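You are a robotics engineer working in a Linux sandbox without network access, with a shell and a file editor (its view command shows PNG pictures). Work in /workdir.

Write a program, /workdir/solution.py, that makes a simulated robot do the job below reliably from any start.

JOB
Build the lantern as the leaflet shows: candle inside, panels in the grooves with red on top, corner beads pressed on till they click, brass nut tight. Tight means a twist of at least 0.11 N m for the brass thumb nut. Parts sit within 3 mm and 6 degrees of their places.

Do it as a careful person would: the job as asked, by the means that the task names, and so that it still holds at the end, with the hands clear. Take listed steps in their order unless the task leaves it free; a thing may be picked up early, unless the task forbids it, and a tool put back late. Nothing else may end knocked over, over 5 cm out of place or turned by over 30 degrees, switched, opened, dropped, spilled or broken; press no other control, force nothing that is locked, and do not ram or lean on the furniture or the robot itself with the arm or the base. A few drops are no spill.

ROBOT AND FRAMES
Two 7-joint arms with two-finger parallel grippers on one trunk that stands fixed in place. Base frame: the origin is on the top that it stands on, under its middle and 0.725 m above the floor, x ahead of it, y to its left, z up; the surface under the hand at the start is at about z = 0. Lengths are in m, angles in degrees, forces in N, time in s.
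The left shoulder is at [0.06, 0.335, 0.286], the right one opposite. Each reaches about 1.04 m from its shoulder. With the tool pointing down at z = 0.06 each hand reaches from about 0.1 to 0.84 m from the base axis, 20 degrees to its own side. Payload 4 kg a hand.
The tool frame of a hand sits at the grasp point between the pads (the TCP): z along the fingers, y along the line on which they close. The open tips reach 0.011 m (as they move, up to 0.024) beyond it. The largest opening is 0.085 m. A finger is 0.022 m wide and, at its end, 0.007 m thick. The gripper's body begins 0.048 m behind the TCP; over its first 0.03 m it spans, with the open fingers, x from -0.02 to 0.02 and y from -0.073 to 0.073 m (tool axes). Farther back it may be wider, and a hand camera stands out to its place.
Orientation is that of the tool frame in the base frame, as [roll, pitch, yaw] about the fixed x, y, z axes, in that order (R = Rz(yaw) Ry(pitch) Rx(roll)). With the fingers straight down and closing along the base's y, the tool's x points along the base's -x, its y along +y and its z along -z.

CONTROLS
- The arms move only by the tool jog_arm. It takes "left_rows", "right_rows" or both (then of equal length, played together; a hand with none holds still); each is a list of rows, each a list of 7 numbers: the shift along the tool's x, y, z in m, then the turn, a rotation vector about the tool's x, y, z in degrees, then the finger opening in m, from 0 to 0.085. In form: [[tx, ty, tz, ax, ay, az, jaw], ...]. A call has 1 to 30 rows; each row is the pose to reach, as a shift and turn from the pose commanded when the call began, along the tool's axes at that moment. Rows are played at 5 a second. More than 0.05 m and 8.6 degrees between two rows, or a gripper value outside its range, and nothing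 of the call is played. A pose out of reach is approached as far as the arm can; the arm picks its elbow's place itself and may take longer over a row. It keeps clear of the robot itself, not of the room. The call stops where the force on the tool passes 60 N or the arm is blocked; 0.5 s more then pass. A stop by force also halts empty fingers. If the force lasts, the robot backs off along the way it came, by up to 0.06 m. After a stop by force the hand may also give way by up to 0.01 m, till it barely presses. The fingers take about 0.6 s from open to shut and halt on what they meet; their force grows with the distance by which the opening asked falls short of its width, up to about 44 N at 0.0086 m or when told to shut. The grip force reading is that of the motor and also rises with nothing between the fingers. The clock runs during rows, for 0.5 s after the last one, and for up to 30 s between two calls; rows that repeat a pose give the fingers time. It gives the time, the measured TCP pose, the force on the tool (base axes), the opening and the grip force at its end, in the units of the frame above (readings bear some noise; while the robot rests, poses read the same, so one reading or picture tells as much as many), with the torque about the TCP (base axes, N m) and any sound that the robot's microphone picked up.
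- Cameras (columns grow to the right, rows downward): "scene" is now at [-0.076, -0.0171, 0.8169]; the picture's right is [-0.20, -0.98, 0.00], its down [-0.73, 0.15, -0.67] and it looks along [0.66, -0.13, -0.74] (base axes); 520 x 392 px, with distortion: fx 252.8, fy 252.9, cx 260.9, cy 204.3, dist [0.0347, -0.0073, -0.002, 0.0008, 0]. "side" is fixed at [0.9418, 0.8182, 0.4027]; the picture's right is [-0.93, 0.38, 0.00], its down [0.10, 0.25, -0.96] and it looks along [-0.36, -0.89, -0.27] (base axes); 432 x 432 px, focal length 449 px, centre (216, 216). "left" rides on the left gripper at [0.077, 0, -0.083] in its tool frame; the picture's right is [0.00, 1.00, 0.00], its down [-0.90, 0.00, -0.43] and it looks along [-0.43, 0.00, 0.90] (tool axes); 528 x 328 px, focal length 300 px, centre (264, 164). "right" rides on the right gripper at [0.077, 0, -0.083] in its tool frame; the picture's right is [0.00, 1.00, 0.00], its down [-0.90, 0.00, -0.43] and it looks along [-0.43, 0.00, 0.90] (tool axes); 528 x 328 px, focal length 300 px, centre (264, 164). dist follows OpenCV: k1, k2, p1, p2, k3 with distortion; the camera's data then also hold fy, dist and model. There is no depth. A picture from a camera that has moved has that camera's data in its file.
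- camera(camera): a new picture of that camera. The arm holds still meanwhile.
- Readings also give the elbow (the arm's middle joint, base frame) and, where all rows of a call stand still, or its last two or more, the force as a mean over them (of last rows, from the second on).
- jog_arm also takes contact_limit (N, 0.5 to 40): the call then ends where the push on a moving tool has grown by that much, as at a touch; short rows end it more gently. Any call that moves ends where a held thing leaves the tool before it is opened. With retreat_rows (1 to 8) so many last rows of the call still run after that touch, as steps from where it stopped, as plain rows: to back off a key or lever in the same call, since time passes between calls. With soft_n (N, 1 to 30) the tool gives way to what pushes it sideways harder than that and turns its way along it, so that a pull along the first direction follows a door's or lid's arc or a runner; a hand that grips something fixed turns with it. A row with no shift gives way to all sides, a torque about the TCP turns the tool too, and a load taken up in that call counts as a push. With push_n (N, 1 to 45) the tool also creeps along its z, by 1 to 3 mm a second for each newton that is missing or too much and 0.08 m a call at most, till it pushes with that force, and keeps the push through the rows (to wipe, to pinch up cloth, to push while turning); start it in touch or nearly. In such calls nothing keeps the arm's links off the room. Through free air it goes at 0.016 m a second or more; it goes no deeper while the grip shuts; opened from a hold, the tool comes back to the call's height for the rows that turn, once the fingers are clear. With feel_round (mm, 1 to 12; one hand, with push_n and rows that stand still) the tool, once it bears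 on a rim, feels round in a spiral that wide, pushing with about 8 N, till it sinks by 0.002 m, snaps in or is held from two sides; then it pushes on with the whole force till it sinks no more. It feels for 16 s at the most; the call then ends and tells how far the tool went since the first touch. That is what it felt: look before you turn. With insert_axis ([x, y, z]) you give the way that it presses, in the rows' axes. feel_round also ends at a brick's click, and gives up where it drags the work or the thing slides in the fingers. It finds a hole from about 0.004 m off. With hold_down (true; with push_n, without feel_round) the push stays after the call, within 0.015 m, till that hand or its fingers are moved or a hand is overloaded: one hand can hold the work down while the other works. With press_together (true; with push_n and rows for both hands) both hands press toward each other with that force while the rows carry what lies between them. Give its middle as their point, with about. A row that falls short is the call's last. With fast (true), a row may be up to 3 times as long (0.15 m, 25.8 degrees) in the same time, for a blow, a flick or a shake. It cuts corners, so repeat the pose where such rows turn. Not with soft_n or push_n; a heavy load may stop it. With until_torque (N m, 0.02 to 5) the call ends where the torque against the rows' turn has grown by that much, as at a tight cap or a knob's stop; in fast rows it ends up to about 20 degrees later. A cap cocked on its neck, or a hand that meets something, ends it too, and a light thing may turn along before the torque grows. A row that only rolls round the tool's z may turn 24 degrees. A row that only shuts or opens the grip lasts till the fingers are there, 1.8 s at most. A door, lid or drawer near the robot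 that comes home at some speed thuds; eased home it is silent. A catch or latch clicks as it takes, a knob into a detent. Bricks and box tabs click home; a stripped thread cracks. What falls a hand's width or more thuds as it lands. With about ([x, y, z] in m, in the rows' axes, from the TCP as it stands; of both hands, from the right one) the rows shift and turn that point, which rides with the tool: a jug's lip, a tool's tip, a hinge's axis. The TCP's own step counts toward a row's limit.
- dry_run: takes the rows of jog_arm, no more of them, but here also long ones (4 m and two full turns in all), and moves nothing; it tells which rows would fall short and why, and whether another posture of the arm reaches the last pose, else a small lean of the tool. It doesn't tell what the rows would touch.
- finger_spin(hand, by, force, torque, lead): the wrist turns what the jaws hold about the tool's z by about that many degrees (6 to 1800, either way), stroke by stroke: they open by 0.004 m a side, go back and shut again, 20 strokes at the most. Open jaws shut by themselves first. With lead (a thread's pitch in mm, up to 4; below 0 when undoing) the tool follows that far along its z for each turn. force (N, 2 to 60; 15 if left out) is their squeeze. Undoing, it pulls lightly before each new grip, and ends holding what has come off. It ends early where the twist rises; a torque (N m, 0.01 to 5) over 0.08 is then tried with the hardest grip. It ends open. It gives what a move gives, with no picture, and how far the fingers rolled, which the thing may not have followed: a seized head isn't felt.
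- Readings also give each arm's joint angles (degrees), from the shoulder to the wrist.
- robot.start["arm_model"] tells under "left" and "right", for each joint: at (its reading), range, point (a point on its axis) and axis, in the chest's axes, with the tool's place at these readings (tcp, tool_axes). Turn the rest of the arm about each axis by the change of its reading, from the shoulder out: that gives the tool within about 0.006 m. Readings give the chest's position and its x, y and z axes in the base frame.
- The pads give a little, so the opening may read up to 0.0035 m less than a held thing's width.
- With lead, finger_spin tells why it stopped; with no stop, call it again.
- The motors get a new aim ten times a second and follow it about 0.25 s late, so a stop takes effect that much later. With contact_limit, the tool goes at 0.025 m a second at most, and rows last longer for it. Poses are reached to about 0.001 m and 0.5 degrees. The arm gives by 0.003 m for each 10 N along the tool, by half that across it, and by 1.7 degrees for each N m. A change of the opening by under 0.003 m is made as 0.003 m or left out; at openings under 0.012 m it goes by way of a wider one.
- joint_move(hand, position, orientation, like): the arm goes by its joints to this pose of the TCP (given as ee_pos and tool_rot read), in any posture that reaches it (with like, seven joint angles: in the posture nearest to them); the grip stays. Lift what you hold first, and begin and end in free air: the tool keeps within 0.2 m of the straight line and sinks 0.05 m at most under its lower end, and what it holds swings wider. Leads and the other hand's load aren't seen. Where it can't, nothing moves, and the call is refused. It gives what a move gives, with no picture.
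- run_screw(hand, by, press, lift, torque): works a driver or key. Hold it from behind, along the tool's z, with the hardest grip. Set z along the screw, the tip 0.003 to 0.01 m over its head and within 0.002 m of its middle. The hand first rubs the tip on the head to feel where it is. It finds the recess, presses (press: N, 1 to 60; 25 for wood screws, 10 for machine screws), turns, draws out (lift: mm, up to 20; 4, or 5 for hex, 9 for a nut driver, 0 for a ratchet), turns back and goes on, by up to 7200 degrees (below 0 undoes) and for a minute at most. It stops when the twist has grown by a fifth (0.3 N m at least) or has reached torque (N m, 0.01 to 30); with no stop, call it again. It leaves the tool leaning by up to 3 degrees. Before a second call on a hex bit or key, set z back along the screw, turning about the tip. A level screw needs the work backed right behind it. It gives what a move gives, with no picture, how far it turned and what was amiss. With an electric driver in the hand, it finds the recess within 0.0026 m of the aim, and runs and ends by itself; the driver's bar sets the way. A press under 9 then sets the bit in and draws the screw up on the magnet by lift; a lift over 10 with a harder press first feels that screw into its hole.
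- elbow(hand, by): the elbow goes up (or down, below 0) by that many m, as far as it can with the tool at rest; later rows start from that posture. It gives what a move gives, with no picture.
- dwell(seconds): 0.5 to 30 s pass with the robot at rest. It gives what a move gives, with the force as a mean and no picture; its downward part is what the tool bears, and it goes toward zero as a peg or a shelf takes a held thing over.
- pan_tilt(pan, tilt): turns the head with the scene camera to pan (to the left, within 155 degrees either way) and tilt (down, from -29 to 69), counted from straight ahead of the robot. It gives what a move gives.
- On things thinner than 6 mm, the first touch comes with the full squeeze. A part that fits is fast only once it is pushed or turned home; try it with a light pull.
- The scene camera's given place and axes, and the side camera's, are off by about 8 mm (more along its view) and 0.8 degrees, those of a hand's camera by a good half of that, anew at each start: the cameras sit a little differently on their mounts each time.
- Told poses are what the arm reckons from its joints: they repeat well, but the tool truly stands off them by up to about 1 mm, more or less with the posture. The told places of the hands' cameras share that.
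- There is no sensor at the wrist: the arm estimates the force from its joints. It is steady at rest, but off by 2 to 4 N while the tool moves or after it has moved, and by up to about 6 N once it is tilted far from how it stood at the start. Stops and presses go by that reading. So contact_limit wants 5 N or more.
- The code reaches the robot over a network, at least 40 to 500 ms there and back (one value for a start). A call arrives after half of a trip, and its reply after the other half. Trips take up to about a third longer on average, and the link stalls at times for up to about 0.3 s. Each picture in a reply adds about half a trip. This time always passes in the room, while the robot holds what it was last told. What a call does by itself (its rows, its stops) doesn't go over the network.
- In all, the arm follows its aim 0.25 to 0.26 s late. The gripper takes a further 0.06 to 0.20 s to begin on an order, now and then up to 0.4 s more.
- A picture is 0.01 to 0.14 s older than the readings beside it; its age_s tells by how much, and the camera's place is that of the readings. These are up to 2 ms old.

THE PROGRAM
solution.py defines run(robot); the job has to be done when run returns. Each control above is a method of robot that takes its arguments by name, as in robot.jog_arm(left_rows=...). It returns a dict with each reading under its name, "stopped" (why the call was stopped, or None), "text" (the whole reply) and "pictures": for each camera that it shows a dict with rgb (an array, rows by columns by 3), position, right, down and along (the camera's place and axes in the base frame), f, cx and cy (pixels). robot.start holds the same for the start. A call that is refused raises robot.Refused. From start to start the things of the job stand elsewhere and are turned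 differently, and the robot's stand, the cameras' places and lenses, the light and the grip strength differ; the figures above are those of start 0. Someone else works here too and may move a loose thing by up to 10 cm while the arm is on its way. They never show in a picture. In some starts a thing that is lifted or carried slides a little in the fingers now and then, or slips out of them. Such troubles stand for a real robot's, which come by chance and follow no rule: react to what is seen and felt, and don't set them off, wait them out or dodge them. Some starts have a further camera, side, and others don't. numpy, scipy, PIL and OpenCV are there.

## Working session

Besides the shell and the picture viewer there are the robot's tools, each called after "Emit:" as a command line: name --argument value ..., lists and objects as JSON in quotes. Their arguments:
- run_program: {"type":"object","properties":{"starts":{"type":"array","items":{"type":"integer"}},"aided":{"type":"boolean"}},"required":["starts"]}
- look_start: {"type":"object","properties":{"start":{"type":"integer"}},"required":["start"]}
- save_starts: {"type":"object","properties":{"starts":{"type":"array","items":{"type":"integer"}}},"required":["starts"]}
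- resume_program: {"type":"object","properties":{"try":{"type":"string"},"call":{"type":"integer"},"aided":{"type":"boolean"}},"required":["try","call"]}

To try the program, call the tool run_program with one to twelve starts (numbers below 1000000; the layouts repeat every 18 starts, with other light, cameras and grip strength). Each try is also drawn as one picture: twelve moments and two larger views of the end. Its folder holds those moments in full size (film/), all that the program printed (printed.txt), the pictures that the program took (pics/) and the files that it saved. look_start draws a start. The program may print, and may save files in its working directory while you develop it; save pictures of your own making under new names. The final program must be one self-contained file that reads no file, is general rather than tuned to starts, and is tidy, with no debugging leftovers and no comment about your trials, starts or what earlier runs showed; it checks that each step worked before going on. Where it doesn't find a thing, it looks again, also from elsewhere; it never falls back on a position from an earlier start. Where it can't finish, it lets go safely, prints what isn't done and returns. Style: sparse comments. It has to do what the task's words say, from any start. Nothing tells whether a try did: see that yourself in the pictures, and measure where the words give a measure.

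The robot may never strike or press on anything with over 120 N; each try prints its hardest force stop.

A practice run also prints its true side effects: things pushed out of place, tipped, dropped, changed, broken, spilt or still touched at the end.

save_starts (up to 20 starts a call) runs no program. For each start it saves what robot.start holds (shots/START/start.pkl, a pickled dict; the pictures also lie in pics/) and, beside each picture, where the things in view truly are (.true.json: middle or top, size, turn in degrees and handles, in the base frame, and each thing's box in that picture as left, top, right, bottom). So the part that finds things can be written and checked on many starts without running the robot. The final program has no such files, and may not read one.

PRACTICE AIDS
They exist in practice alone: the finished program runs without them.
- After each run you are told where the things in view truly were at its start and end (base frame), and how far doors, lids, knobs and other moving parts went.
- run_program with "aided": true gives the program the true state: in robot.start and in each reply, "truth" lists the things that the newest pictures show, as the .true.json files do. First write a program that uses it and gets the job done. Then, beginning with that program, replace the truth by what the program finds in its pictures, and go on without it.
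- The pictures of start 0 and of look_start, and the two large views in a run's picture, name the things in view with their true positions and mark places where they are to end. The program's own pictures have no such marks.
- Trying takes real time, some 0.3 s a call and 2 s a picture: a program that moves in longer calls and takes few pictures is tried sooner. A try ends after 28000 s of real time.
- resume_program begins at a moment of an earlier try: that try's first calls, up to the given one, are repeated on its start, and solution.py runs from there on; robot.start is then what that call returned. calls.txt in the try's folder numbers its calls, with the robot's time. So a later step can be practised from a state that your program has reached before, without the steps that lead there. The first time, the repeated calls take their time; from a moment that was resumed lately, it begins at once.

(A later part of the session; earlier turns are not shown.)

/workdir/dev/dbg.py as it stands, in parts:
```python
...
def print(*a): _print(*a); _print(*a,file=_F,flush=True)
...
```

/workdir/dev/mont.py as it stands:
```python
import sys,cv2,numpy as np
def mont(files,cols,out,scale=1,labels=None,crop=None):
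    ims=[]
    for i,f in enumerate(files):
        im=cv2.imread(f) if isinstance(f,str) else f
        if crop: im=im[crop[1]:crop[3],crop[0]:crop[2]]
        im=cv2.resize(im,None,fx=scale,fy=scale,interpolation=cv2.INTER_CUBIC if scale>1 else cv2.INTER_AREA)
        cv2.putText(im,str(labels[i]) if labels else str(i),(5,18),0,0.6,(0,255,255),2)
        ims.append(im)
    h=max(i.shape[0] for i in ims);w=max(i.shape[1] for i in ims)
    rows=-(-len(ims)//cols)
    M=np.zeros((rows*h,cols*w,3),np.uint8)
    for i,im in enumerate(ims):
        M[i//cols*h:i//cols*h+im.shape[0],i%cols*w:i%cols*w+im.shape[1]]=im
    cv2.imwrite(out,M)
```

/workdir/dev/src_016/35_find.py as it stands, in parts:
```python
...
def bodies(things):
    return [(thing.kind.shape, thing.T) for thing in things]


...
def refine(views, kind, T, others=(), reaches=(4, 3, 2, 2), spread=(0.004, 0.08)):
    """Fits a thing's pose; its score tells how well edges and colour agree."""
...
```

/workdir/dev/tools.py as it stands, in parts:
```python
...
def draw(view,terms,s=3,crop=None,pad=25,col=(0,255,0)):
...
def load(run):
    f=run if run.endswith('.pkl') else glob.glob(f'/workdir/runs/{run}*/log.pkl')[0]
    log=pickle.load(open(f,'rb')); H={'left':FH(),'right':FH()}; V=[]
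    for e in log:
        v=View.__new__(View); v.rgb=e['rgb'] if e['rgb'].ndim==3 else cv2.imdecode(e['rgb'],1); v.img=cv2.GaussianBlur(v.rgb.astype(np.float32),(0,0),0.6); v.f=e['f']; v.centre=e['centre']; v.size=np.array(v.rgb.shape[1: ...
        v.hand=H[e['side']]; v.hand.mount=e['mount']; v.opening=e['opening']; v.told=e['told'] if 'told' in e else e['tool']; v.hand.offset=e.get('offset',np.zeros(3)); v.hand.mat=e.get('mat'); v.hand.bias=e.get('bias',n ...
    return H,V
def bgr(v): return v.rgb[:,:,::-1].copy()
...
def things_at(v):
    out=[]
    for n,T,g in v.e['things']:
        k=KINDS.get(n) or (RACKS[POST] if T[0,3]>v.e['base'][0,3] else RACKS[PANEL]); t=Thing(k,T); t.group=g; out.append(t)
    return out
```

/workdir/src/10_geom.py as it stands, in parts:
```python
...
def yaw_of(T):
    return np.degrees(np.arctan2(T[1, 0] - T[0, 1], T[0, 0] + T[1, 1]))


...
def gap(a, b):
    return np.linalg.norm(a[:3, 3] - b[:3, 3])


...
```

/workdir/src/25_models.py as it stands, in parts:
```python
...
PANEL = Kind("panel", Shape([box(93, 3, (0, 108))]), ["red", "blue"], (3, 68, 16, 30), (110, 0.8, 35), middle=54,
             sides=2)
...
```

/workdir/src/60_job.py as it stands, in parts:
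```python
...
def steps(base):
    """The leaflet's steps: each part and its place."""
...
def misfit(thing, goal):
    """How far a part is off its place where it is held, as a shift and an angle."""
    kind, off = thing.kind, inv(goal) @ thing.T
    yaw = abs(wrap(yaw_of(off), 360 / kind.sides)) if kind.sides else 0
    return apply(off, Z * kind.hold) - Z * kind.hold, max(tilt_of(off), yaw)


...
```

```bash
cd /workdir && sed -n 300,540p src/60_job.py; cat dev/main.py dev/build.sh dev/dbg.py dev/resume.py dev/sub.py
```

```text
        """Feels its way down to the target; returns how far above it the hand ends."""
        hand.move(shift(z=-over) @ target, step=step, contact_limit=6.5)
        return hand.at[2, 3] - target[2, 3]

    def slot_panel(self, hand, goal):
        """Stands the panel on the posts' tops to level it in the fingers. Then one bottom corner goes into its
        groove and guides the other into the opposite one. Tells whether the panel went in."""
        perch = goal @ shift(0, 6.2 * MM, PANEL.stroke) @ inv(hand.held)
        hand.go(hand.within_reach(shift(z=(hand.aim - perch)[2, 3]) @ perch, apply(goal, Z * PANEL.stroke)))
        left = self.lower(hand, perch, 1.5 * MM, 0.008)
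        note("perch", left * 1e3)
        if left < -6 * MM:
            return False
        hand.held = hand.held @ shift(z=-left)
        tool = lambda x, z, roll: (goal @ shift(0.0465 + x * MM, 0, PANEL.stroke + z * MM) @ turn(Y, roll)
                                   @ shift(-0.0465) @ inv(hand.held))
        hand.go(shift(z=0.005) @ hand.aim, tool(-1.7, 4, 4))
        hand.settle(tool(-1.7, 4, 4), hand.held[:3, 3])
        way = (-1.7, -3.3, 4), (1.1, -3.3, 4), (1.1, -3.5, 2.7), (1.1, -4, 1.5), (1.1, -5, 0.7), (1.1, -6, 0), (0, -10, 0)
        if not hand.move(*(tool(*corner) for corner in way), step=MM, contact_limit=6.5):
            hand.move(tool(0, -104, 0), step=0.004, contact_limit=8)
        left = hand.at[2, 3] - tool(0, -110, 0)[2, 3]
        if left < 0.008:
            left = self.lower(hand, tool(0, -110, 0))
        note("left", "panel", left * 1e3)
        return left < PANEL.rest

    def feel_for_hole(self, hand, goal, missed):
        """Lowers the load lightly at one likely spot after another; tells whether it went in."""
        kind = hand.load.kind
        self.measure_load(hand)
        for _ in range(6 if missed else 2):
            target = pose(likeliest(hand.knack * (kind is POST), missed, kind.play)) @ goal @ inv(hand.held)
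            above = shift(z=kind.stroke + 3 * MM) @ target
            if hand.move(above, step=0.004, contact_limit=6.5):
                return False
            hand.settle(above, hand.held[:3, 3], min(1.2 * kind.play, 0.65 * MM))
            left = self.lower(hand, target)
            spot = (apply(hand.at, hand.held[:3, 3]) - goal[:3, 3]) * (1, 1, 0)
            note("left", kind.name, spot[:2] * 1e3, left * 1e3)
            if left < kind.rest:
                hand.knack += 0.6 * (spot - hand.knack) * (kind is POST)
                return True
            missed.append(spot)
            hand.go(shift(z=max(kind.stroke + 3 * MM - left, 2.5 * MM)) @ hand.aim, step=0.004)
        return False

    def insert(self, hand, goal):
        kind, missed = hand.load.kind, []
        self.travel(hand, shift(z=kind.stroke + 0.011 + kind.slack) @ goal @ inv(hand.held))
        for _ in range(7 if kind is POST else 3):
            if self.slot_panel(hand, goal) if kind is PANEL else self.feel_for_hole(hand, goal, missed):
                return
            hand.go(shift(z=max(goal[2, 3] + kind.stroke - (hand.aim @ hand.held)[2, 3], 0) + 0.01) @ hand.aim, step=0.01)
        raise Trouble(f"the {kind.name} does not go into its place")

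    def press(self, hand, goal, yaw):
        """Presses on a bead with the shut fingertips till it clicks, making up for the arm's sideways give."""
        top = goal[:3, 3] + Z * 0.02
        target = hand.within_reach(down(top + Z * tip(0), yaw), top)
        self.travel(hand, shift(z=0.012) @ target, 0)
        hand.settle(shift(z=0.012) @ target, Z * tip(0))
        hand.clicks = 0
        left = self.lower(hand, target, 1.5 * MM)
        for _ in range(12):
            if hand.clicks or hand.force[2] > 34 or not -0.003 < left < 0.008:
                break
            drift = (apply(hand.at, Z * tip(0)) - top) * (1, 1, 0)
            hand.move(pose(-drift - 2 * MM * Z) @ hand.aim, step=2.5 * MM)
            left = hand.at[2, 3] - target[2, 3]
        note("pressed", hand.clicks, left * 1e3, hand.force)
        hand.go(shift(z=0.015) @ target, step=0.005)
        return hand.clicks > 0

    def tighten(self, hand, goal):
        """Spins the nut down, going back onto its axis between the calls; tells whether it is tight."""
        seat = goal[:3, 3] + Z * hand.held[2, 3]
        hand.load, left = None, hand.at[2, 3] - seat[2]
        for _ in range(7):
            stopped = hand.order("finger_spin", hand=hand.side, by=720, force=15, torque=TWIST, lead=PITCH / MM)
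            hand.aim, left = hand.at.copy(), max(left - PITCH * hand.reply["fingers rolled"] / 360, 0)
            centred = down(seat + Z * left, yaw_of(hand.at @ FLIP) + 40 * bool(stopped))
            hand.go(centred, jaw=NUT.width + 0.014)
            hand.settle(centred, np.zeros(3))
            if stopped and self.try_twist(hand) > TWIST - 0.03:
                return True
        return False

    def try_twist(self, hand):
        """Turns the nut on with a firm grip; returns the twist that it held against."""
        idle, opening = hand.twist, hand.jaw
        hand.move(jaw=0, rest=2)
        for _ in range(10):
            hand.move(hand.aim @ turn(Z, 2), rest=2)
            if hand.twist - idle > TWIST:
                break
        firm = hand.twist
        hand.move(jaw=opening, rest=2)
        note("twist", idle, firm, hand.twist)
        return firm - max(idle, hand.twist)

    def set_down(self, hand, place):
        kind = hand.load.kind
        self.travel(hand, shift(z=0.022 + kind.slack) @ place @ inv(hand.held))
        if kind is not PANEL:
            self.measure_load(hand)
        above = shift(z=0.015) @ place @ inv(hand.held)
        if not hand.move(above, step=0.004, contact_limit=6.5):
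            hand.settle(above, hand.held[:3, 3])
            self.lower(hand, place @ inv(hand.held), 2 * MM, 0.5 * MM)

    def release(self, hand, thing, opening):
        hand.load, thing.T = None, hand.at @ hand.held
        hand.move(jaw=opening, rest=1)
        T = self.clear_of(thing, hand.aim, opening)
        hand.go(hand.within_reach(T, apply(T, Z * tip(opening))), step=0.015)

    def carry(self, thing, move, fit):
        """Takes the gripped thing to the move's end, fits it there if asked, and lets go."""
        kind, hand = thing.kind, move.hand
        note("move", kind.name, hand.side, move.final, fit, round(move.cost, 1))
        if fit and kind is NUT and on_its_way(thing, move.goal):
            self.lower(hand, move.goal @ inv(hand.held))
        else:
            hand.go(shift(z=0.028) @ hand.aim, step=0.01)
            (self.insert if fit else self.set_down)(hand, move.goal)
        if fit and kind is NUT:
            thing.fast = self.tighten(hand, move.goal)
        self.release(hand, thing, move.opening)
        if fit:
            thing.T = move.goal
        if fit and kind is BEAD:
            thing.fast = self.press(hand, move.goal, yaw_of(hand.aim @ FLIP))

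    def recover(self):
        """Gets the hand empty and clear; a load goes back to where it was taken."""
        hand = self.active
        try:
            if hand.load:
                hand.move(shift(z=hand.load.kind.stroke + 0.011) @ hand.aim, step=0.01)
                self.set_down(hand, hand.load.T)
        except Trouble:
            if hand.load:
                self.lower(hand, shift(z=-hand.aim[2, 3]) @ hand.aim, 0.004)
        if hand.load:
            self.release(hand, hand.load, hand.load.kind.width + 0.012)
        else:
            hand.move(jaw=min(hand.opening + 0.012, 0.085), rest=1)
            hand.move(shift(z=0.05) @ hand.aim, step=0.015)

    # ------------------------------------------------------------ the steps

    def nearest(self, kind, goal):
        if not any(thing.kind is kind for thing in self.loose):
            self.search_table()
        things = [thing for thing in self.loose if thing.kind is kind]
        if not things:
            raise Stuck(f"no {kind.name} was found")
        return min(things, key=lambda thing: gap(thing.T, goal))

    def put(self, thing, goal, fit=True):
        """Looks, moves the part on, and looks again, until it is seen in its place; returns it."""
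        kind = thing.kind
        arrived = in_place if fit else lambda thing, goal: gap(thing.T, goal) < 0.015 and tilt_of(thing.T) < 10
        for attempt in range(14):
            move = None
            try:
                thing = thing if thing in self.loose else self.nearest(kind, goal)
                hand, yaw, there = self.active, yaw_of(self.active.aim @ FLIP), arrived(thing, goal)
                first = None if there else route(self.room(thing), self.hands, thing, goal)
                if first:
                    hand, yaw = first.hand, yaw_of(first.start @ first.grasp @ FLIP)
                views = self.look_round(hand, thing, yaw)
                seen = self.measure(thing, views, anew=not there)
                if seen.score < 0.45:
                    self.find_again(hand, thing, goal)
                    continue
                thing.T, thing.lost_at = seen.T, None
                if arrived(thing, goal) and (thing.fast or not fit or kind not in (BEAD, NUT)):
                    note("placed", kind.name, (seen.T - goal)[:3, 3] * 1e3, misfit(thing, goal)[0] * 1e3, misfit(thing, goal)[1])
                    return thing
                if thing.fast:
                    raise Stuck(f"the {kind.name} is fast but not in its place")
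                if fit and kind is BEAD and on_its_way(thing, goal) and attempt % 3:
                    thing.fast = self.press(hand, goal, yaw)
                    continue
                move = route(self.room(thing), [hand], thing, goal) or route(self.room(thing), self.hands, thing, goal)
                if move is None:
                    raise Stuck(f"no grasp reaches the {kind.name}")
                if move.hand is hand and self.grip(thing, move, views):
                    self.carry(thing, move, fit and move.final)
            except Trouble as trouble:
                print(f"{trouble}; trying again")
                if move and thing.lost_at is None:
                    move.hand.shunned += [move.start @ move.grasp, move.goal @ move.grasp]
                self.recover()
        raise Stuck(f"the {kind.name} could not be put in its place")

    def make_room(self):
        """Moves small parts away from where the lantern would later be in the hand's way."""
        lantern = [Thing(*step) for step in self.todo if step[0] in (POST, PANEL, FRAME)]
        for thing in [thing for thing in self.loose if thing.kind in (BEAD, ROOF, NUT)]:
            later = Room(self.base, self.others(thing) + lantern)
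            now, then = (plan(room, self.hands, thing.kind, thing.T, thing.T, SLANTED) for room in (self.room(thing), later))
            if now and (then is None or then.cost > now.cost + 2.5):
                for spot in later.free_spots(thing.middle, thing.kind.radius)[:1]:
                    self.put(thing, resting(thing.kind, spot), fit=False)

    def build(self):
        self.prepare()
        self.todo = steps(self.base)
        self.make_room()
        self.work()

    def work(self):
        while self.todo:
            kind, goal = self.todo[0]
            thing = self.put(self.nearest(kind, goal), goal)
            self.loose.remove(thing)
            self.placed.append(thing)
            self.todo.pop(0)

    def finish(self):
        try:
            if self.active.load:
                self.recover()
            self.park(self.active)
        except Trouble as trouble:
            print(trouble)
        if self.todo:
            print("not done:", ", ".join(kind.name for kind, _ in self.todo))


def run(robot):
    job = Job(robot)
    try:
        job.build()
    except (Trouble, Stuck) as trouble:
        print(trouble)
    job.finish()
#!/bin/bash
# build.sh main.py [nodebug]
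cd /workdir; cat src/[1-8]*.py $1 > solution.py; [ -z "$2" ] && cat dev/dbg.py >> solution.py; python3 -m py_compile solution.py

import pickle as _pk, sys as _sys
np.set_printoptions(precision=1,suppress=True,linewidth=200)
LOG=[]; _F=open('trace.txt','w'); _N=[0]; _JOB=[]
_print=print
def print(*a): _print(*a); _print(*a,file=_F,flush=True)
def note(*a): _print(f"#{_N[0]} v{len(LOG)-1}",*[round(float(x),3) if isinstance(x,float) else [round(float(q),2) for q in x] if isinstance(x,list) else x for x in a],file=_F,flush=True)
def _swivel(r,side):
    S=np.array([.06,.335*(1 if side=='left' else -1),.286]); T=pose(r[side+'_ee_pos'],Rotation.from_euler('xyz',r[side+'_tool_rot'],degrees=True).as_matrix())
    l=unit(apply(T,-WRIST*Z)-S); e=np.array(r[side+'_elbow'])-S; up=unit(Z-l*l[2]); return np.degrees(np.arctan2(e@np.cross(up,l),e@up))
def _brief(r,side):
    known=('hardest','stops so','t:','left_','right_','chest','head','left joints','right joints')
    extra=[l for l in r['text'].split('\n') if not l.startswith(known)]; extra=[l.split('; the commanded')[0].replace('the force on the tool changed by as much as was asked','touch') for l in extra]
    return f"t{r['t']} {side[0]} at {np.round(np.array(r[side+'_ee_pos'])*1e3,1).tolist()} {r[side+'_tool_rot']} F{r[side+'_contact_force']} o{r[side+'_opening']*1e3:.1f} j{np.round(r[side+'_joint angles'][4:]).astype(int).tolist()} sw{_swivel(r,side):.0f} ez{r[side+'_elbow'][2]:.2f} {extra or ''}".replace(', ',',')
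class _Robot:
    def __init__(s,r): s.r=r; s.start=r.start; s.Refused=r.Refused
    def __getattr__(s,n):
        def f(**k):
            o=getattr(s.r,n)(**k); _N[0]+=1
            if n!='camera':
                side=k.get('hand') or ('left' if 'left_rows' in k else 'right'); rows=k.get(side+'_rows',())
                _print(f'  .{_N[0]}',n if n!='jog_arm' else len(rows),_brief(o,side),{a:b for a,b in k.items() if 'rows' not in a} or '',file=_F,flush=True)
            return o
        return f
_look=Hand.look
def _l(self,*a,**k):
    v=_look(self,*a,**k); j=_JOB[0] if _JOB else None
    LOG.append(dict(side=self.side,rgb=v.rgb,told=v.told,offset=self.offset.copy(),bias=self.bias.copy(),opening=v.opening,f=v.f,centre=v.centre,mount=self.mount.copy(),t=self.reply['t'],at=self.at.copy(),mat=self.mat,call=_N[0],
        held=(self.load.kind.name,self.held.copy()) if self.load else None,base=j and j.base,
        things=j and [(t.kind.name,t.T.copy(),g) for g,l in (('fixed',j.fixed),('loose',j.loose),('placed',j.placed)) for t in l]))
    return v
Hand.look=_l
_init=Job.__init__
def _i(s,r): _init(s,r); _JOB.append(s)
Job.__init__=_i
_run=run
def run(robot):
    try: _run(_Robot(robot))
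    finally:
        for e in LOG: e['rgb']=cv2.imencode('.png',e['rgb'])[1]
        _pk.dump(LOG,open('log.pkl','wb'))
"""resume.py RUN VIEW [SKIP] -> dev/rmain.py restoring the state logged with that view"""
from tools import *
H,V=load(sys.argv[1]); k=int(sys.argv[2]); e=V[k].e
last={v.side:v.e for v in V}
if len(last)<2: last={**{v.side:v.e for v in load(os.environ.get('FULL','011'))[1]},**last}
st=dict(hands={s:(last[s]['mount'].tolist(),last[s]['offset'].tolist(),last[s]['mat'].tolist(),last[s].get('bias',np.zeros(3)).tolist()) for s in last},base=e['base'].tolist(),things=[(n,T.tolist(),g) for n,T,g in e['things']],active=e['side'])
open('/workdir/dev/rmain.py','w').write(f'''
ST={st!r}
def run(robot):
    job=Job(robot); K={{k.name:k for k in [*KIT,BASE]}}; job.base=np.array(ST['base'])
    for h in job.hands:
        h.mount,h.offset,h.mat,h.bias=map(np.array,ST['hands'][h.side]); h.read(robot.start); h.aim=h.at.copy(); h.offsets=[0]*8; h.jaw=min(h.opening,.085)
        if h.side==ST['active']: job.active=h
    for n,T,g in ST['things']:
        T=np.array(T); getattr(job,g).append(Thing(K.get(n) or RACKS[POST if T[0,3]>job.base[0,3] else PANEL],T))
    job.todo=steps(job.base)[len(job.placed):]
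    {sys.argv[3] if len(sys.argv)>3 else 'pass'}
    try: job.work()
    except (Trouble,Stuck) as t: print(t)
    job.finish()
''')
print('view',k,'is call',e['call'],'-> resume at call',e['call']-1)
def sub(f,a,b,n=1):
    f='/workdir/src/'+f if not f.startswith(('dev','/')) else f
    s=open(f).read(); assert s.count(a)>=1,(f,a); assert n==0 or s.count(a)==n,(f,a,s.count(a)); open(f,'w').write(s.replace(a,b))
def between(f,a,b,new):
    f='/workdir/src/'+f; s=open(f).read(); i=s.index(a); j=s.index(b,i) if b else len(s); open(f,'w').write(s[:i]+new+s[j:])
```

```bash
cd /workdir && cat dev/tools.py dev/vw.py dev/cal2.py dev/p1.py dev/scenes.py dev/sumr.sh; ls runs | tail -30; ls; df -h . | tail -1
```

```text
import sys,glob,pickle,os
sys.path.insert(0,'/workdir/dev')
from mont import mont
for _f in sorted(glob.glob('/workdir/src/[1-8]*.py')): exec(compile(open(_f).read(),_f,'exec'))
np.set_printoptions(precision=2,suppress=True,linewidth=200)
class FH:
    def __init__(s): s.offset=np.zeros(3); s.bias=np.zeros(3); s.mount=MOUNT.copy(); s.opening=0.085
def load_old(f):
    H={'left':FH(),'right':FH()}; log=pickle.load(open(f,'rb')); V=[]
    for h in H:
        d=[e['o'][h+'_ee_pos']-View(e['cam'],H[h]).tool[:3,3] for e in log if e['side']==h]
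        if d: H[h].offset=np.mean(d,0)
    for e in log:
        h=H[e['side']]; h.opening=e['o'][e['side']+'_opening']; v=View(e['cam'],h); v.tag=e['tag']; v.side=e['side']; V.append(v)
    return H,V
def draw(view,terms,s=3,crop=None,pad=25,col=(0,255,0)):
    im=cv2.resize(view.rgb[:,:,::-1],None,fx=s,fy=s,interpolation=cv2.INTER_CUBIC); U=[]
    for t in terms:
        sh,T=t[:2]
        P,N,rim=outline(view,sh,T,spacing=3); P=P[view.shows(apply(T,P),t[2] if len(t)>2 else ())]; uv=view.project(apply(T,P)); U.append(uv)
        for q in uv: cv2.circle(im,tuple(np.round(((q+.5)*s-.5)*16).astype(int)),14,col,-1,cv2.LINE_AA,4)
    if crop=='auto':
        U=np.vstack(U); crop=(*np.maximum(U.min(0)-pad,0).astype(int),*(U.max(0)+pad).astype(int)) if len(U) else None
    if crop is not None: im=im[crop[1]*s:crop[3]*s,crop[0]*s:crop[2]*s]
    return np.ascontiguousarray(im)
def scan(make,p,terms,keys,step=0.3,reach=2,rounds=3):
    """coordinate fit of shape parameters; terms(shape)->[(view,shape,T,others)]"""
    def cost(q):
        sh=make(q); c=[];w=[]
        for v,s,T,o in terms(sh):
            P,N,rim=outline(v,s,T,spacing=2); k=v.shows(apply(T,P),o); P,N,rim=P[k],N[k],rim[k]; uv=v.project(apply(T,P))
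            off,tr=find_edges(v,s,uv,N,rim,reach); c.append(tr*np.exp(-.5*(off/.8)**2))
        c=np.concatenate(c); return c.mean()
    for r in range(rounds):
        for k in keys:
            ds=np.array([-2,-1,0,1,2])*step; cs=[cost({**p,k:p[k]+d}) for d in ds]
            a=np.polyfit(ds,cs,2); d=np.clip(-a[1]/2/a[0],ds[0],ds[-1]) if a[0]<0 else ds[np.argmax(cs)]
            p[k]=round(float(p[k]+d),2)
    return cost(p)
def load(run):
    f=run if run.endswith('.pkl') else glob.glob(f'/workdir/runs/{run}*/log.pkl')[0]
    log=pickle.load(open(f,'rb')); H={'left':FH(),'right':FH()}; V=[]
    for e in log:
        v=View.__new__(View); v.rgb=e['rgb'] if e['rgb'].ndim==3 else cv2.imdecode(e['rgb'],1); v.img=cv2.GaussianBlur(v.rgb.astype(np.float32),(0,0),0.6); v.f=e['f']; v.centre=e['centre']; v.size=np.array(v.rgb.shape[1::-1])
        v.hand=H[e['side']]; v.hand.mount=e['mount']; v.opening=e['opening']; v.told=e['told'] if 'told' in e else e['tool']; v.hand.offset=e.get('offset',np.zeros(3)); v.hand.mat=e.get('mat'); v.hand.bias=e.get('bias',np.zeros(3)); v.side=e['side']; v.t=e['t']; v.e=e; V.append(v)
    return H,V
def bgr(v): return v.rgb[:,:,::-1].copy()
def note(*a): print(*a)
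KINDS={k.name:k for k in KIT}; KINDS['base']=BASE
def things_at(v):
    out=[]
    for n,T,g in v.e['things']:
        k=KINDS.get(n) or (RACKS[POST] if T[0,3]>v.e['base'][0,3] else RACKS[PANEL]); t=Thing(k,T); t.group=g; out.append(t)
    return out
from tools import *
H,V=load(sys.argv[1]); ks=list(map(int,sys.argv[2:]))
mont([bgr(V[k]) for k in ks],3,'/workdir/v/a.png',1,ks)
from tools import *
import re
def cal(hand,views,guess,sz):
    def scene(x):
        hand.mount = MOUNT @ nudge(x[:6])
        return [(view, BASE.shape, pose(x[6:9]) @ guess @ turn(Z, np.degrees(x[9])), ()) for view in views]
    fit = Fit(scene, [0.005] * 3 + [0.015] * 3 + [0.008, 0.008, sz, 0.04], (16, 12, 8, 5, 3, 2, 2))
    return scene(fit.x)[0][2],fit
for run in sys.argv[1:]:
    H,V=load(run); tr=open(glob.glob(f'/workdir/runs/{run}*/trace.txt')[0]).read()
    B=V[-1].e['base']; TB=flat((round(B[0,3]*200)/200,round(B[1,3]*200)/200,.025),0)
    for h in H.values(): h.bias=np.zeros(3)
    seen=[(int(m[1]),m[2],np.array(m[3].split(),float)*MM,m[4].count(',')+1) for m in re.finditer(r'v(\d+) seen (\w+) 0\.[6-9]\d* \[([^\]]*)\] \S+ \[([^\]]*)\]',tr)]
    for side,ks in (('right',range(3,10)),('left',range(13,20))):
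        for sz in (0,1):
            T,fit=cal(H[side],[V[k] for k in range(ks[0]-3*sz,ks[-1]+1)],TB,0.0004); out={}
            for k,name,mid,n in seen:
                if V[k].side!=side or n!=2 or name not in('post','panel','bead','candle'): continue
                kind=KINDS[name]; th=things_at(V[k]); t0=min((t for t in th if t.kind is kind),key=lambda t:np.linalg.norm(t.middle-mid))
                if tilt_of(t0.T)>8 or len(out.get(name,[]))>1 or name=='panel': continue
                t=refine(V[k-1:k+1],kind,pose(mid-t0.middle)@t0.T,bodies([q for q in th if q is not t0]))
                z=(t.middle[2]-kind.middle)*1e3; on=np.hypot(*(mid-TB[:3,3])[:2])<.09
                zt={'post':25 if on else 23,'panel':25 if on else 9,'candle':25 if on else 9*(z>4.5),'bead':145 if z>100 else 9*(z>4.5)}[name]
                out.setdefault(name+('+' if on else ''),[]).append(z-zt)
            print(run,side[0],sz,((T-TB)[:3,3]*1e3).round(1),round(yaw_of(T),2),(fit.x[:3]*1e3).round(1),round(fit.quality,2),' '.join(f'{k}:{np.median(v):.1f}' for k,v in sorted(out.items())),flush=True)
from scenes import *
def pitch(p): return np.degrees(np.arctan2(-p.grasp[0,2],-p.grasp[2,2]))
for s in map(int,sys.argv[1:]):
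    job=scene(s); t0=time.time(); o=[]
    def put(t,G,fit=True):
        k=t.kind
        for i in range(4):
            p=route(job.room(t),job.hands,t,G)
            if not p: o.append('FAIL '+k.name); t.T=G; break
            if p.cost>2 or not p.final or not fit: o.append(f"{'' if fit else '*'}{k.name[:3]}{p.hand.side[0].upper()}{p.cost:.1f}"+(f"p{pitch(p):.0f}" if abs(pitch(p))>1 else '')+('' if p.final and fit else f"[{tilt_of(t.T):.0f}>{tilt_of(p.goal):.0f} tool {tilt_of(p.start@p.grasp@FLIP):.0f},{tilt_of(p.goal@p.grasp@FLIP):.0f} @{p.goal[0,3]:.2f},{p.goal[1,3]:.2f}]"))
            t.T=p.goal if p.final and fit else shift(z=-MM)@p.goal
            if p.final: break
        return t
    job.put=put; job.make_room(); job.work()
    print(s%18,f"{time.time()-t0:.0f}s",' '.join(o),flush=True)
from tools import *
from truth import *
import time
class RB: start=pickle.load(open('/workdir/shots/0/start.pkl','rb'))
def scene(s):
    f='/workdir/dev/scenes.pkl'; C=pickle.load(open(f,'rb')) if os.path.exists(f) else {}
    if s not in C:
        M=pickle.load(open('/workdir/dev/mounts.pkl','rb'))
        H,V=load(survey(s)); B,th=true_things(s,globals())
        for h in H: H[h].mat=mat_colour([v for v in V if v.side==h]); H[h].mount=M[s,h]
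        C[s]=(B,[(k.name,match(V,k,T[:3,3],.02,[0,MAT_TOP]).T if t>3 else T) for k,T,t in th]); pickle.dump(C,open(f,'wb'))
    B,th=C[s]; job=Job(RB); job.base=B; job.loose=[Thing(KINDS[n],T) for n,T in th]
    job.fixed=[Thing(BASE,B)]+[Thing(RACKS[t.kind],flat((*t.T[:2,3],MAT_TOP))) for t in job.loose if t.kind in RACKS]
    job.todo=steps(B); return job
#!/bin/bash
for r in "$@"; do echo "== $r"; grep -v "^  \." $r/trace.txt | awk '
$3=="cal"{print "cal",$4,$5,$6,$7,$8,$9,$10,$11; next}
$3=="move"{printf "\n %s %s %s%s:", $1,$4,substr($5,1,1),($6=="True"||$7=="True")?"":"*"; next}
$3=="left"{printf " %.1f", $NF; next}
$3=="perch"{printf " p%.1f", $NF; next}
$3=="load"{ if ($5!="0.0" && $6!="0.0") printf " slid%s", ($4=="top")?$6:$5; next}
$3=="pressed"{printf " click%s/%.1f/%s", $4,$5,$NF; next}
$3=="twist"{printf " tw%s/%s/%s", $4,$5,$6; next}
$3=="placed"{n=split($0,a,/[][]/); printf " => [%s] %.1f", a[4], $NF; next}
$3=="seen"{next}
{printf "\n%s", substr($0,1,110)}'; echo; echo "elbow calls: $(grep -c ' elbow ' $r/trace.txt) leant: $(grep -c leant $r/trace.txt) min ez: $(grep -o 'ez0\.[0-9]*' $r/trace.txt | sort | head -1) max sw: $(grep -o ' sw-\?[0-9]*' $r/trace.txt | tr -d ' sw-' | sort -n | tail -1)"; done
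009_start33
009_start34
009_start35
010_start36
011_start36
012_start36
013_start36
014_start36
015_start36
016_start37
016_start41
016_start42
016_start47
017_start37
018_start45
018_start48
018_start49
018_start59
019_start48
020_start48
021_start48
021_start54
021_start55
021_start56
021_start57
021_start58
021_start60
021_start61
021_start62
021_start64
__pycache__
dev
pics
runs
shots
solution.py
src
start0
v
/dev/vda        252G  3.0G   79G   4% /
```

```bash
cd /workdir && grep -n -E "v7[2-9] |v8[0-2] " runs/021_start58/trace.txt | head -20; cd dev && python3 vw.py 021_start58 74 75 76
```

```text
299:#306 v72 seen panel 0.91 [495.  381.4  62.9] 1.632 [0.93, 0.93]
301:#308 v73 seen panel 0.89 [495.  381.4  62.9] 1.57 [0.92, 0.93, 0.87]
306:#312 v73 move panel left True True 0.0
311:#316 v73 perch -0.004
319:#323 v73 left panel 0.2
325:#330 v75 seen panel 0.77 [550.5  63.1  79.5] 3.66 [0.83, 0.77]
327:#332 v76 seen panel 0.75 [550.6  63.8  79.4] 2.964 [0.89, 0.74, 0.67]
331:#335 v76 move panel left True True 0.0
337:#340 v76 perch -7.506
341:#343 v76 perch -7.906
345:#346 v76 perch -7.606
357:#358 v78 seen panel 0.31 [540.1  67.5  53.4] 2.332 [0.41, 0.23]
```

View /workdir/v/a.png

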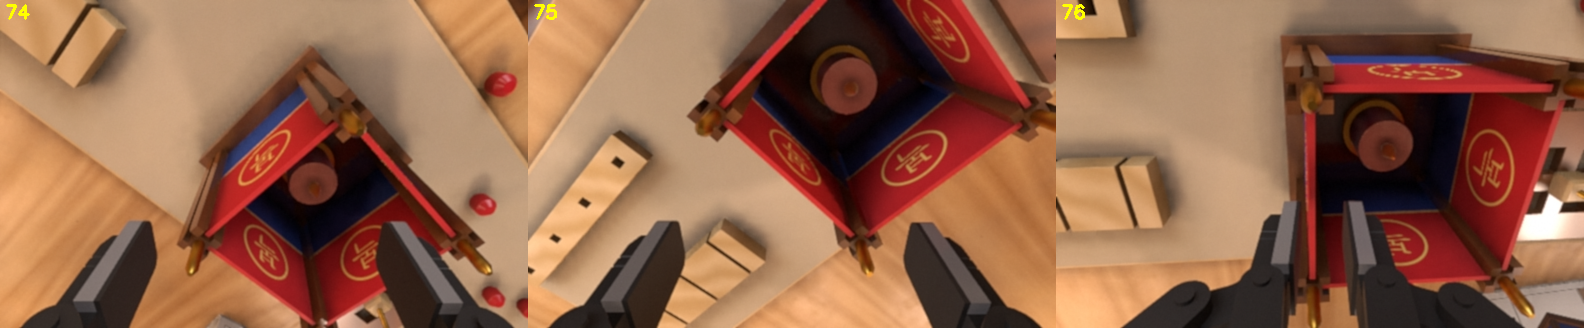

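```bash
cd /workdir/dev && cat > m1.py <<'E'
from tools import *
H,V=load('021_start58')
views=V[74:76]; th=things_at(V[75]); B=V[75].e['base']; goal=steps(B)[8][1]
t=min((t for t in th if t.kind is PANEL),key=lambda t:gap(t.T,goal)); others=bodies([q for q in th if q is not t])
ims=[]
for reaches,spread in (((6,4,3,2,2),(0.004,.08)),((4,3,2,2),(0.004,.08)),((3,2,2),(0.002,.02)),((2,2,2),(0.001,.01)),((2,2,2),(0.0005,.005))):
    r=refine(views,PANEL,goal,others,reaches,spread); print(reaches,spread,round(r.score,3),misfit(r,goal)[0]*1e3,misfit(r,goal)[1],r.fit.count)
    if len(ims) in (0,2): ims+=[draw(v,[(PANEL.shape,r.T,others)],crop='auto') for v in views]
mont(ims,2,'/workdir/v/a.png',1)
E
python3 m1.py
```

```text
(6, 4, 3, 2, 2) (0.004, 0.08) 0.774 [-0.01 -3.1   0.44] 3.6602366768446224 194
(4, 3, 2, 2) (0.004, 0.08) 0.887 [-0.   -1.53  0.38] 1.4128544842637387 162
(3, 2, 2) (0.002, 0.02) 0.881 [ 0.   -0.58  0.36] 0.39038156205448615 162
(2, 2, 2) (0.001, 0.01) 0.879 [-0.01 -0.48  0.33] 0.33797853735707406 162
(2, 2, 2) (0.0005, 0.005) 0.865 [-0.01 -0.43  0.25] 0.22093874553031867 162
```

View /workdir/v/a.png

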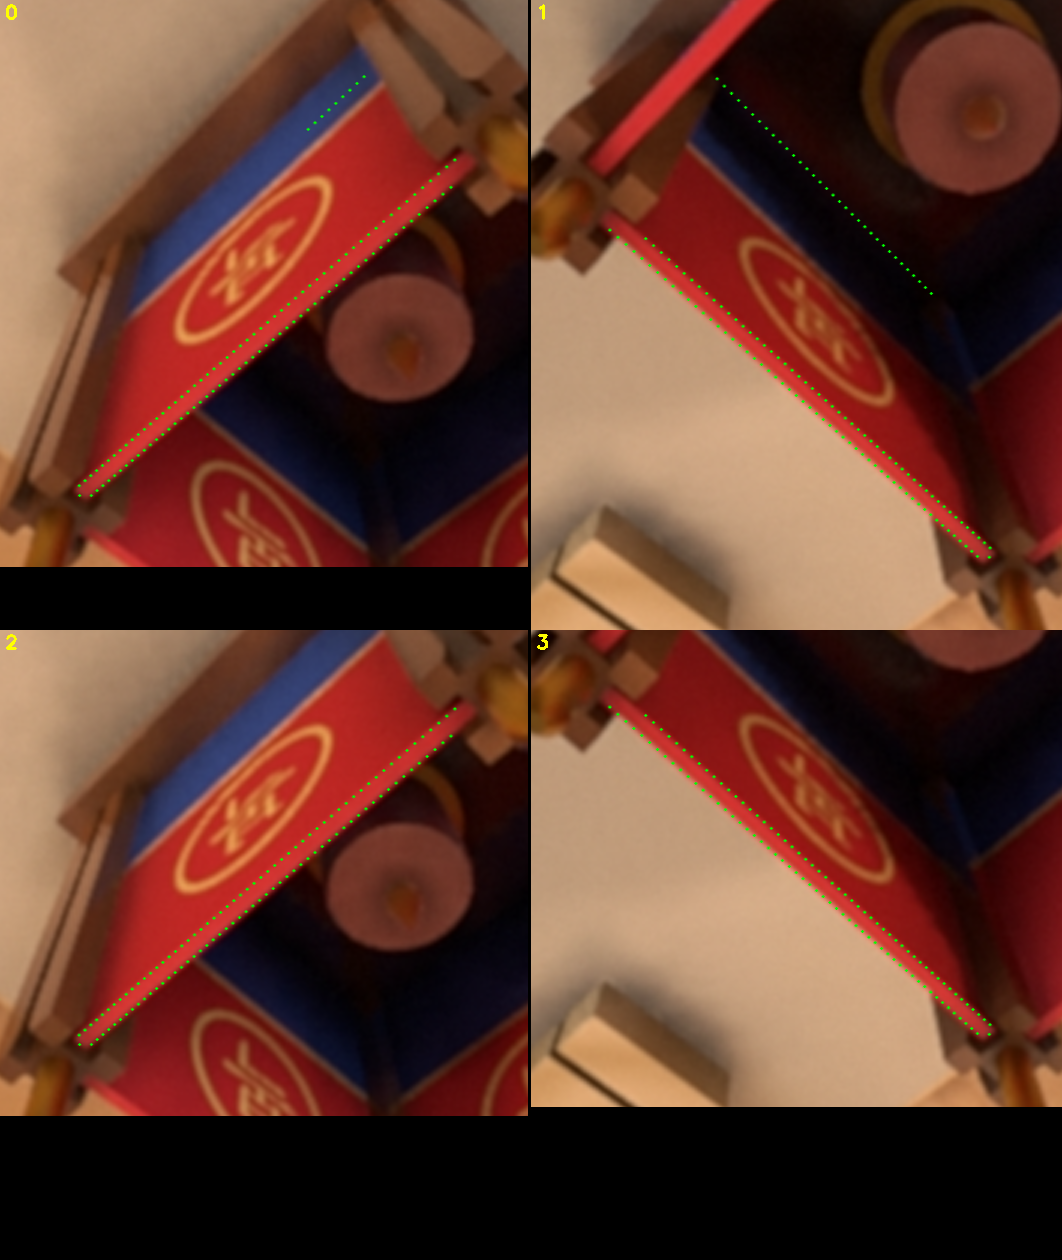

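```bash
cd /workdir && for r in 016_start41 018_start48 021_start54 021_start56; do echo == $r; grep -n -B7 -m1 "left the fingers" runs/$r/trace.txt | cut -c1-260; done; cd dev; python3 - <<'E'
from tools import *
H,V=load('021_start54')
for t in things_at(V[25]): print(t.kind.name,(t.T[:3,3]*1e3).round(),round(yaw_of(t.T)))
print([(k,v.e['call']) for k,v in enumerate(V)][28:60])
E
```

```text
== 016_start41
447-#447 v116 seen bead 0.71 [ 549.8 -226.3   18.4] 91.552 [0.67, 0.81, 0.77]
448-  .448 7 t965.9 r at [558.4,-241.3,38.4] [-179.8,-55.9,119.6] F[-2.3,0.5,0.6] o34.5 j[132,-98,-30] sw11 ez0.41 ['hardest press of base,trunk or arm so far: 61 N','stops so far: 1'] {'contact_limit': 7}
449-  .449 1 t967.0 r at [558.9,-241.3,35.6] [-179.8,-55.8,119.7] F[-1.8,0.5,0.0] o34.5 j[132,-98,-30] sw11 ez0.41 ['hardest press of base,trunk or arm so far: 61 N','stops so far: 1'] 
450-  .450 1 t968.6 r at [558.9,-241.5,35.6] [-179.8,-55.8,119.7] F[-2.0,-0.5,-0.2] o19.2 j[132,-98,-30] sw11 ez0.41 ['hardest press of base,trunk or arm so far: 61 N','stops so far: 1'] 
451-#450 v116 move bead right False False 10.6
452-  .451 3 t970.2 r at [558.7,-241.7,63.7] [-179.8,-55.8,119.7] F[-3.0,0.5,-0.3] o19.2 j[132,-100,-31] sw11 ez0.43 ['hardest press of base,trunk or arm so far: 61 N','stops so far: 1'] 
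453-  .452 30 t976.4 r at [555.5,-243.1,60.5] [-179.8,10.9,-22.0] F[-1.0,-0.1,0.4] o0.0 j[129,-77,-172] sw46 ez0.50 ['hardest press of base,trunk or arm so far: 61 N','stops so far: 1','stopped in row 26 (right hand): the held thing left the tool'] 
454:the bead left the fingers; trying again
== 018_start48
286-  .332 1 t631.0 r at [494.8,167.5,109.6] [-178.8,-0.1,-0.2] F[-0.2,1.2,1.5] o16.8 j[8,72,-52] sw-10 ez0.51  
287-  .333 1 t632.0 r at [494.7,168.0,109.6] [-178.6,-0.1,-0.1] F[0.3,1.8,1.6] o2.9 j[8,72,-52] sw-10 ez0.51  
288-#333 v100 move panel right True True 0.1
289-  .334 3 t633.2 r at [495.4,167.7,137.8] [-178.6,-0.1,-0.2] F[1.0,1.6,0.1] o2.9 j[7,76,-52] sw-10 ez0.52  
290-  .335 19 t637.9 r at [584.3,-44.7,310.0] [-179.6,0.0,74.4] F[1.2,0.8,1.6] o2.9 j[16,96,38] sw-20 ez0.59  
291-  .336 elbow t639.2 r at [584.3,-44.4,310.1] [-179.6,0.0,74.3] F[1.1,1.5,0.9] o2.9 j[8,95,42] sw-11 ez0.59 ['right hand out of reach,approached as far as the arm can: row 1'] {'hand': 'right', 'by': 0.3}
292-  .337 3 t640.8 r at [602.2,-86.9,275.2] [-179.8,0.1,89.6] F[0.0,2.0,0.2] o0.0 j[10,88,60] sw-13 ez0.59 ['stopped in row 3 (right hand): the held thing left the tool'] 
293:the panel left the fingers; trying again
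== 021_start54
94-#111 v34 seen post 0.73 [634.9 215.   78.7] 0.13 [0.77, 0.79, 0.6]
95-  .112 18 t228.8 l at [635.0,216.7,121.9] [-179.9,-7.8,-90.5] F[3.2,-2.0,1.2] o31.6 j[2,61,81] sw10 ez0.57  {'contact_limit': 7}
96-  .113 1 t229.9 l at [634.8,216.7,118.6] [-179.9,-7.8,-90.6] F[-0.5,-3.3,3.5] o31.6 j[2,60,81] sw10 ez0.57  
97-  .114 1 t231.3 l at [634.8,216.7,118.9] [-179.9,-7.8,-90.6] F[-0.4,-3.3,3.7] o18.0 j[2,60,81] sw10 ez0.57  
98-#114 v34 move post left True True 0.8
99-  .115 3 t232.8 l at [635.2,216.7,146.8] [-179.9,-7.8,-90.6] F[2.4,-2.1,-0.2] o18.0 j[1,64,81] sw10 ez0.58  
100-  .116 14 t235.7 l at [623.3,115.7,315.8] [-179.8,-8.1,-60.6] F[1.9,-1.1,1.8] o0.0 j[-1,84,40] sw6 ez0.62 ['heard: thud','stopped in row 10 (left hand): the held thing left the tool'] 
101:the post left the fingers; trying again
== 021_start56
240-  .251 1 t534.4 r at [494.5,169.2,85.1] [-178.5,-0.1,0.1] F[-1.4,-2.2,0.5] o17.3 j[5,69,-51] sw-7 ez0.50  
241-  .252 1 t535.1 r at [494.5,169.3,85.3] [-178.5,-0.1,0.1] F[-1.4,-2.2,0.6] o17.3 j[5,69,-51] sw-7 ez0.50  
242-  .253 1 t535.9 r at [495.6,168.7,84.1] [-178.5,-0.1,0.1] F[-1.4,-2.2,0.4] o17.3 j[5,69,-51] sw-7 ez0.50  
243-  .254 1 t537.0 r at [495.6,169.0,84.1] [-178.4,-0.1,0.1] F[-1.3,-1.4,0.4] o2.9 j[4,68,-51] sw-7 ez0.50  
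244-#254 v63 move panel right True True 0.7
245-  .255 3 t538.2 r at [495.6,169.0,113.0] [-178.5,-0.1,0.1] F[-1.3,-3.2,-0.6] o2.9 j[4,72,-51] sw-7 ez0.51  
246-  .256 16 t539.8 r at [494.5,169.2,249.5] [-178.4,-0.1,0.1] F[0.3,-1.3,-0.9] o0.0 j[4,94,-50] sw-8 ez0.53 ['stopped in row 5 (right hand): the held thing left the tool'] 
247:the panel left the fingers; trying again
base [550. -35.  25.] 0
rack [494. 222.   9.] 0
rack [494. 281.   9.] 0
rack [495. 335.   9.] 0
rack [495. 166.   9.] 0
rack [637. 215.   9.] 0
rack [636. 154.   9.] 0
rack [635. 334.   9.] 0
rack [636. 276.   9.] 0
top frame [ 490. -220.   10.] 0
roof [ 509. -409.   10.] 43
panel [494. 222.   9.] 0
panel [494. 281.  10.] 180
panel [495. 335.  10.] 180
panel [495. 166.   9.] -1
post [637. 215.  24.] -3
post [636. 154.  24.] 0
post [635. 334.  24.] -1
post [636. 276.  23.] 13
candle [550. -35.  25.] 150
bead [ 610. -153.   10.] 0
bead [ 665. -106.   10.] 0
bead [ 595. -215.    9.] 0
bead [ 714. -320.    2.] 135
nut [ 603. -434.   10.] 0
[(28, 82), (29, 91), (30, 100), (31, 103), (32, 106), (33, 109), (34, 111), (35, 120), (36, 123), (37, 126), (38, 128), (39, 130), (40, 132), (41, 134), (42, 137), (43, 139), (44, 141), (45, 143), (46, 145), (47, 147), (48, 150), (49, 152), (50, 154), (51, 156), (52, 159), (53, 161), (54, 163), (55, 165), (56, 167), (57, 169), (58, 172), (59, 174)]
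```

```bash
cd /workdir/dev && python3 - <<'E'
from tools import *
H,V=load('021_start54'); a=[bgr(V[k]) for k in (35,36,37,38)]
H,V=load('018_start48'); a+=[bgr(V[k]) for k in (101,102,103,104)]
H,V=load('021_start58'); a+=[bgr(V[k]) for k in (79,80,81,82)]
mont(a,4,'/workdir/v/a.png',1)
E
```

```text
(no output)
```

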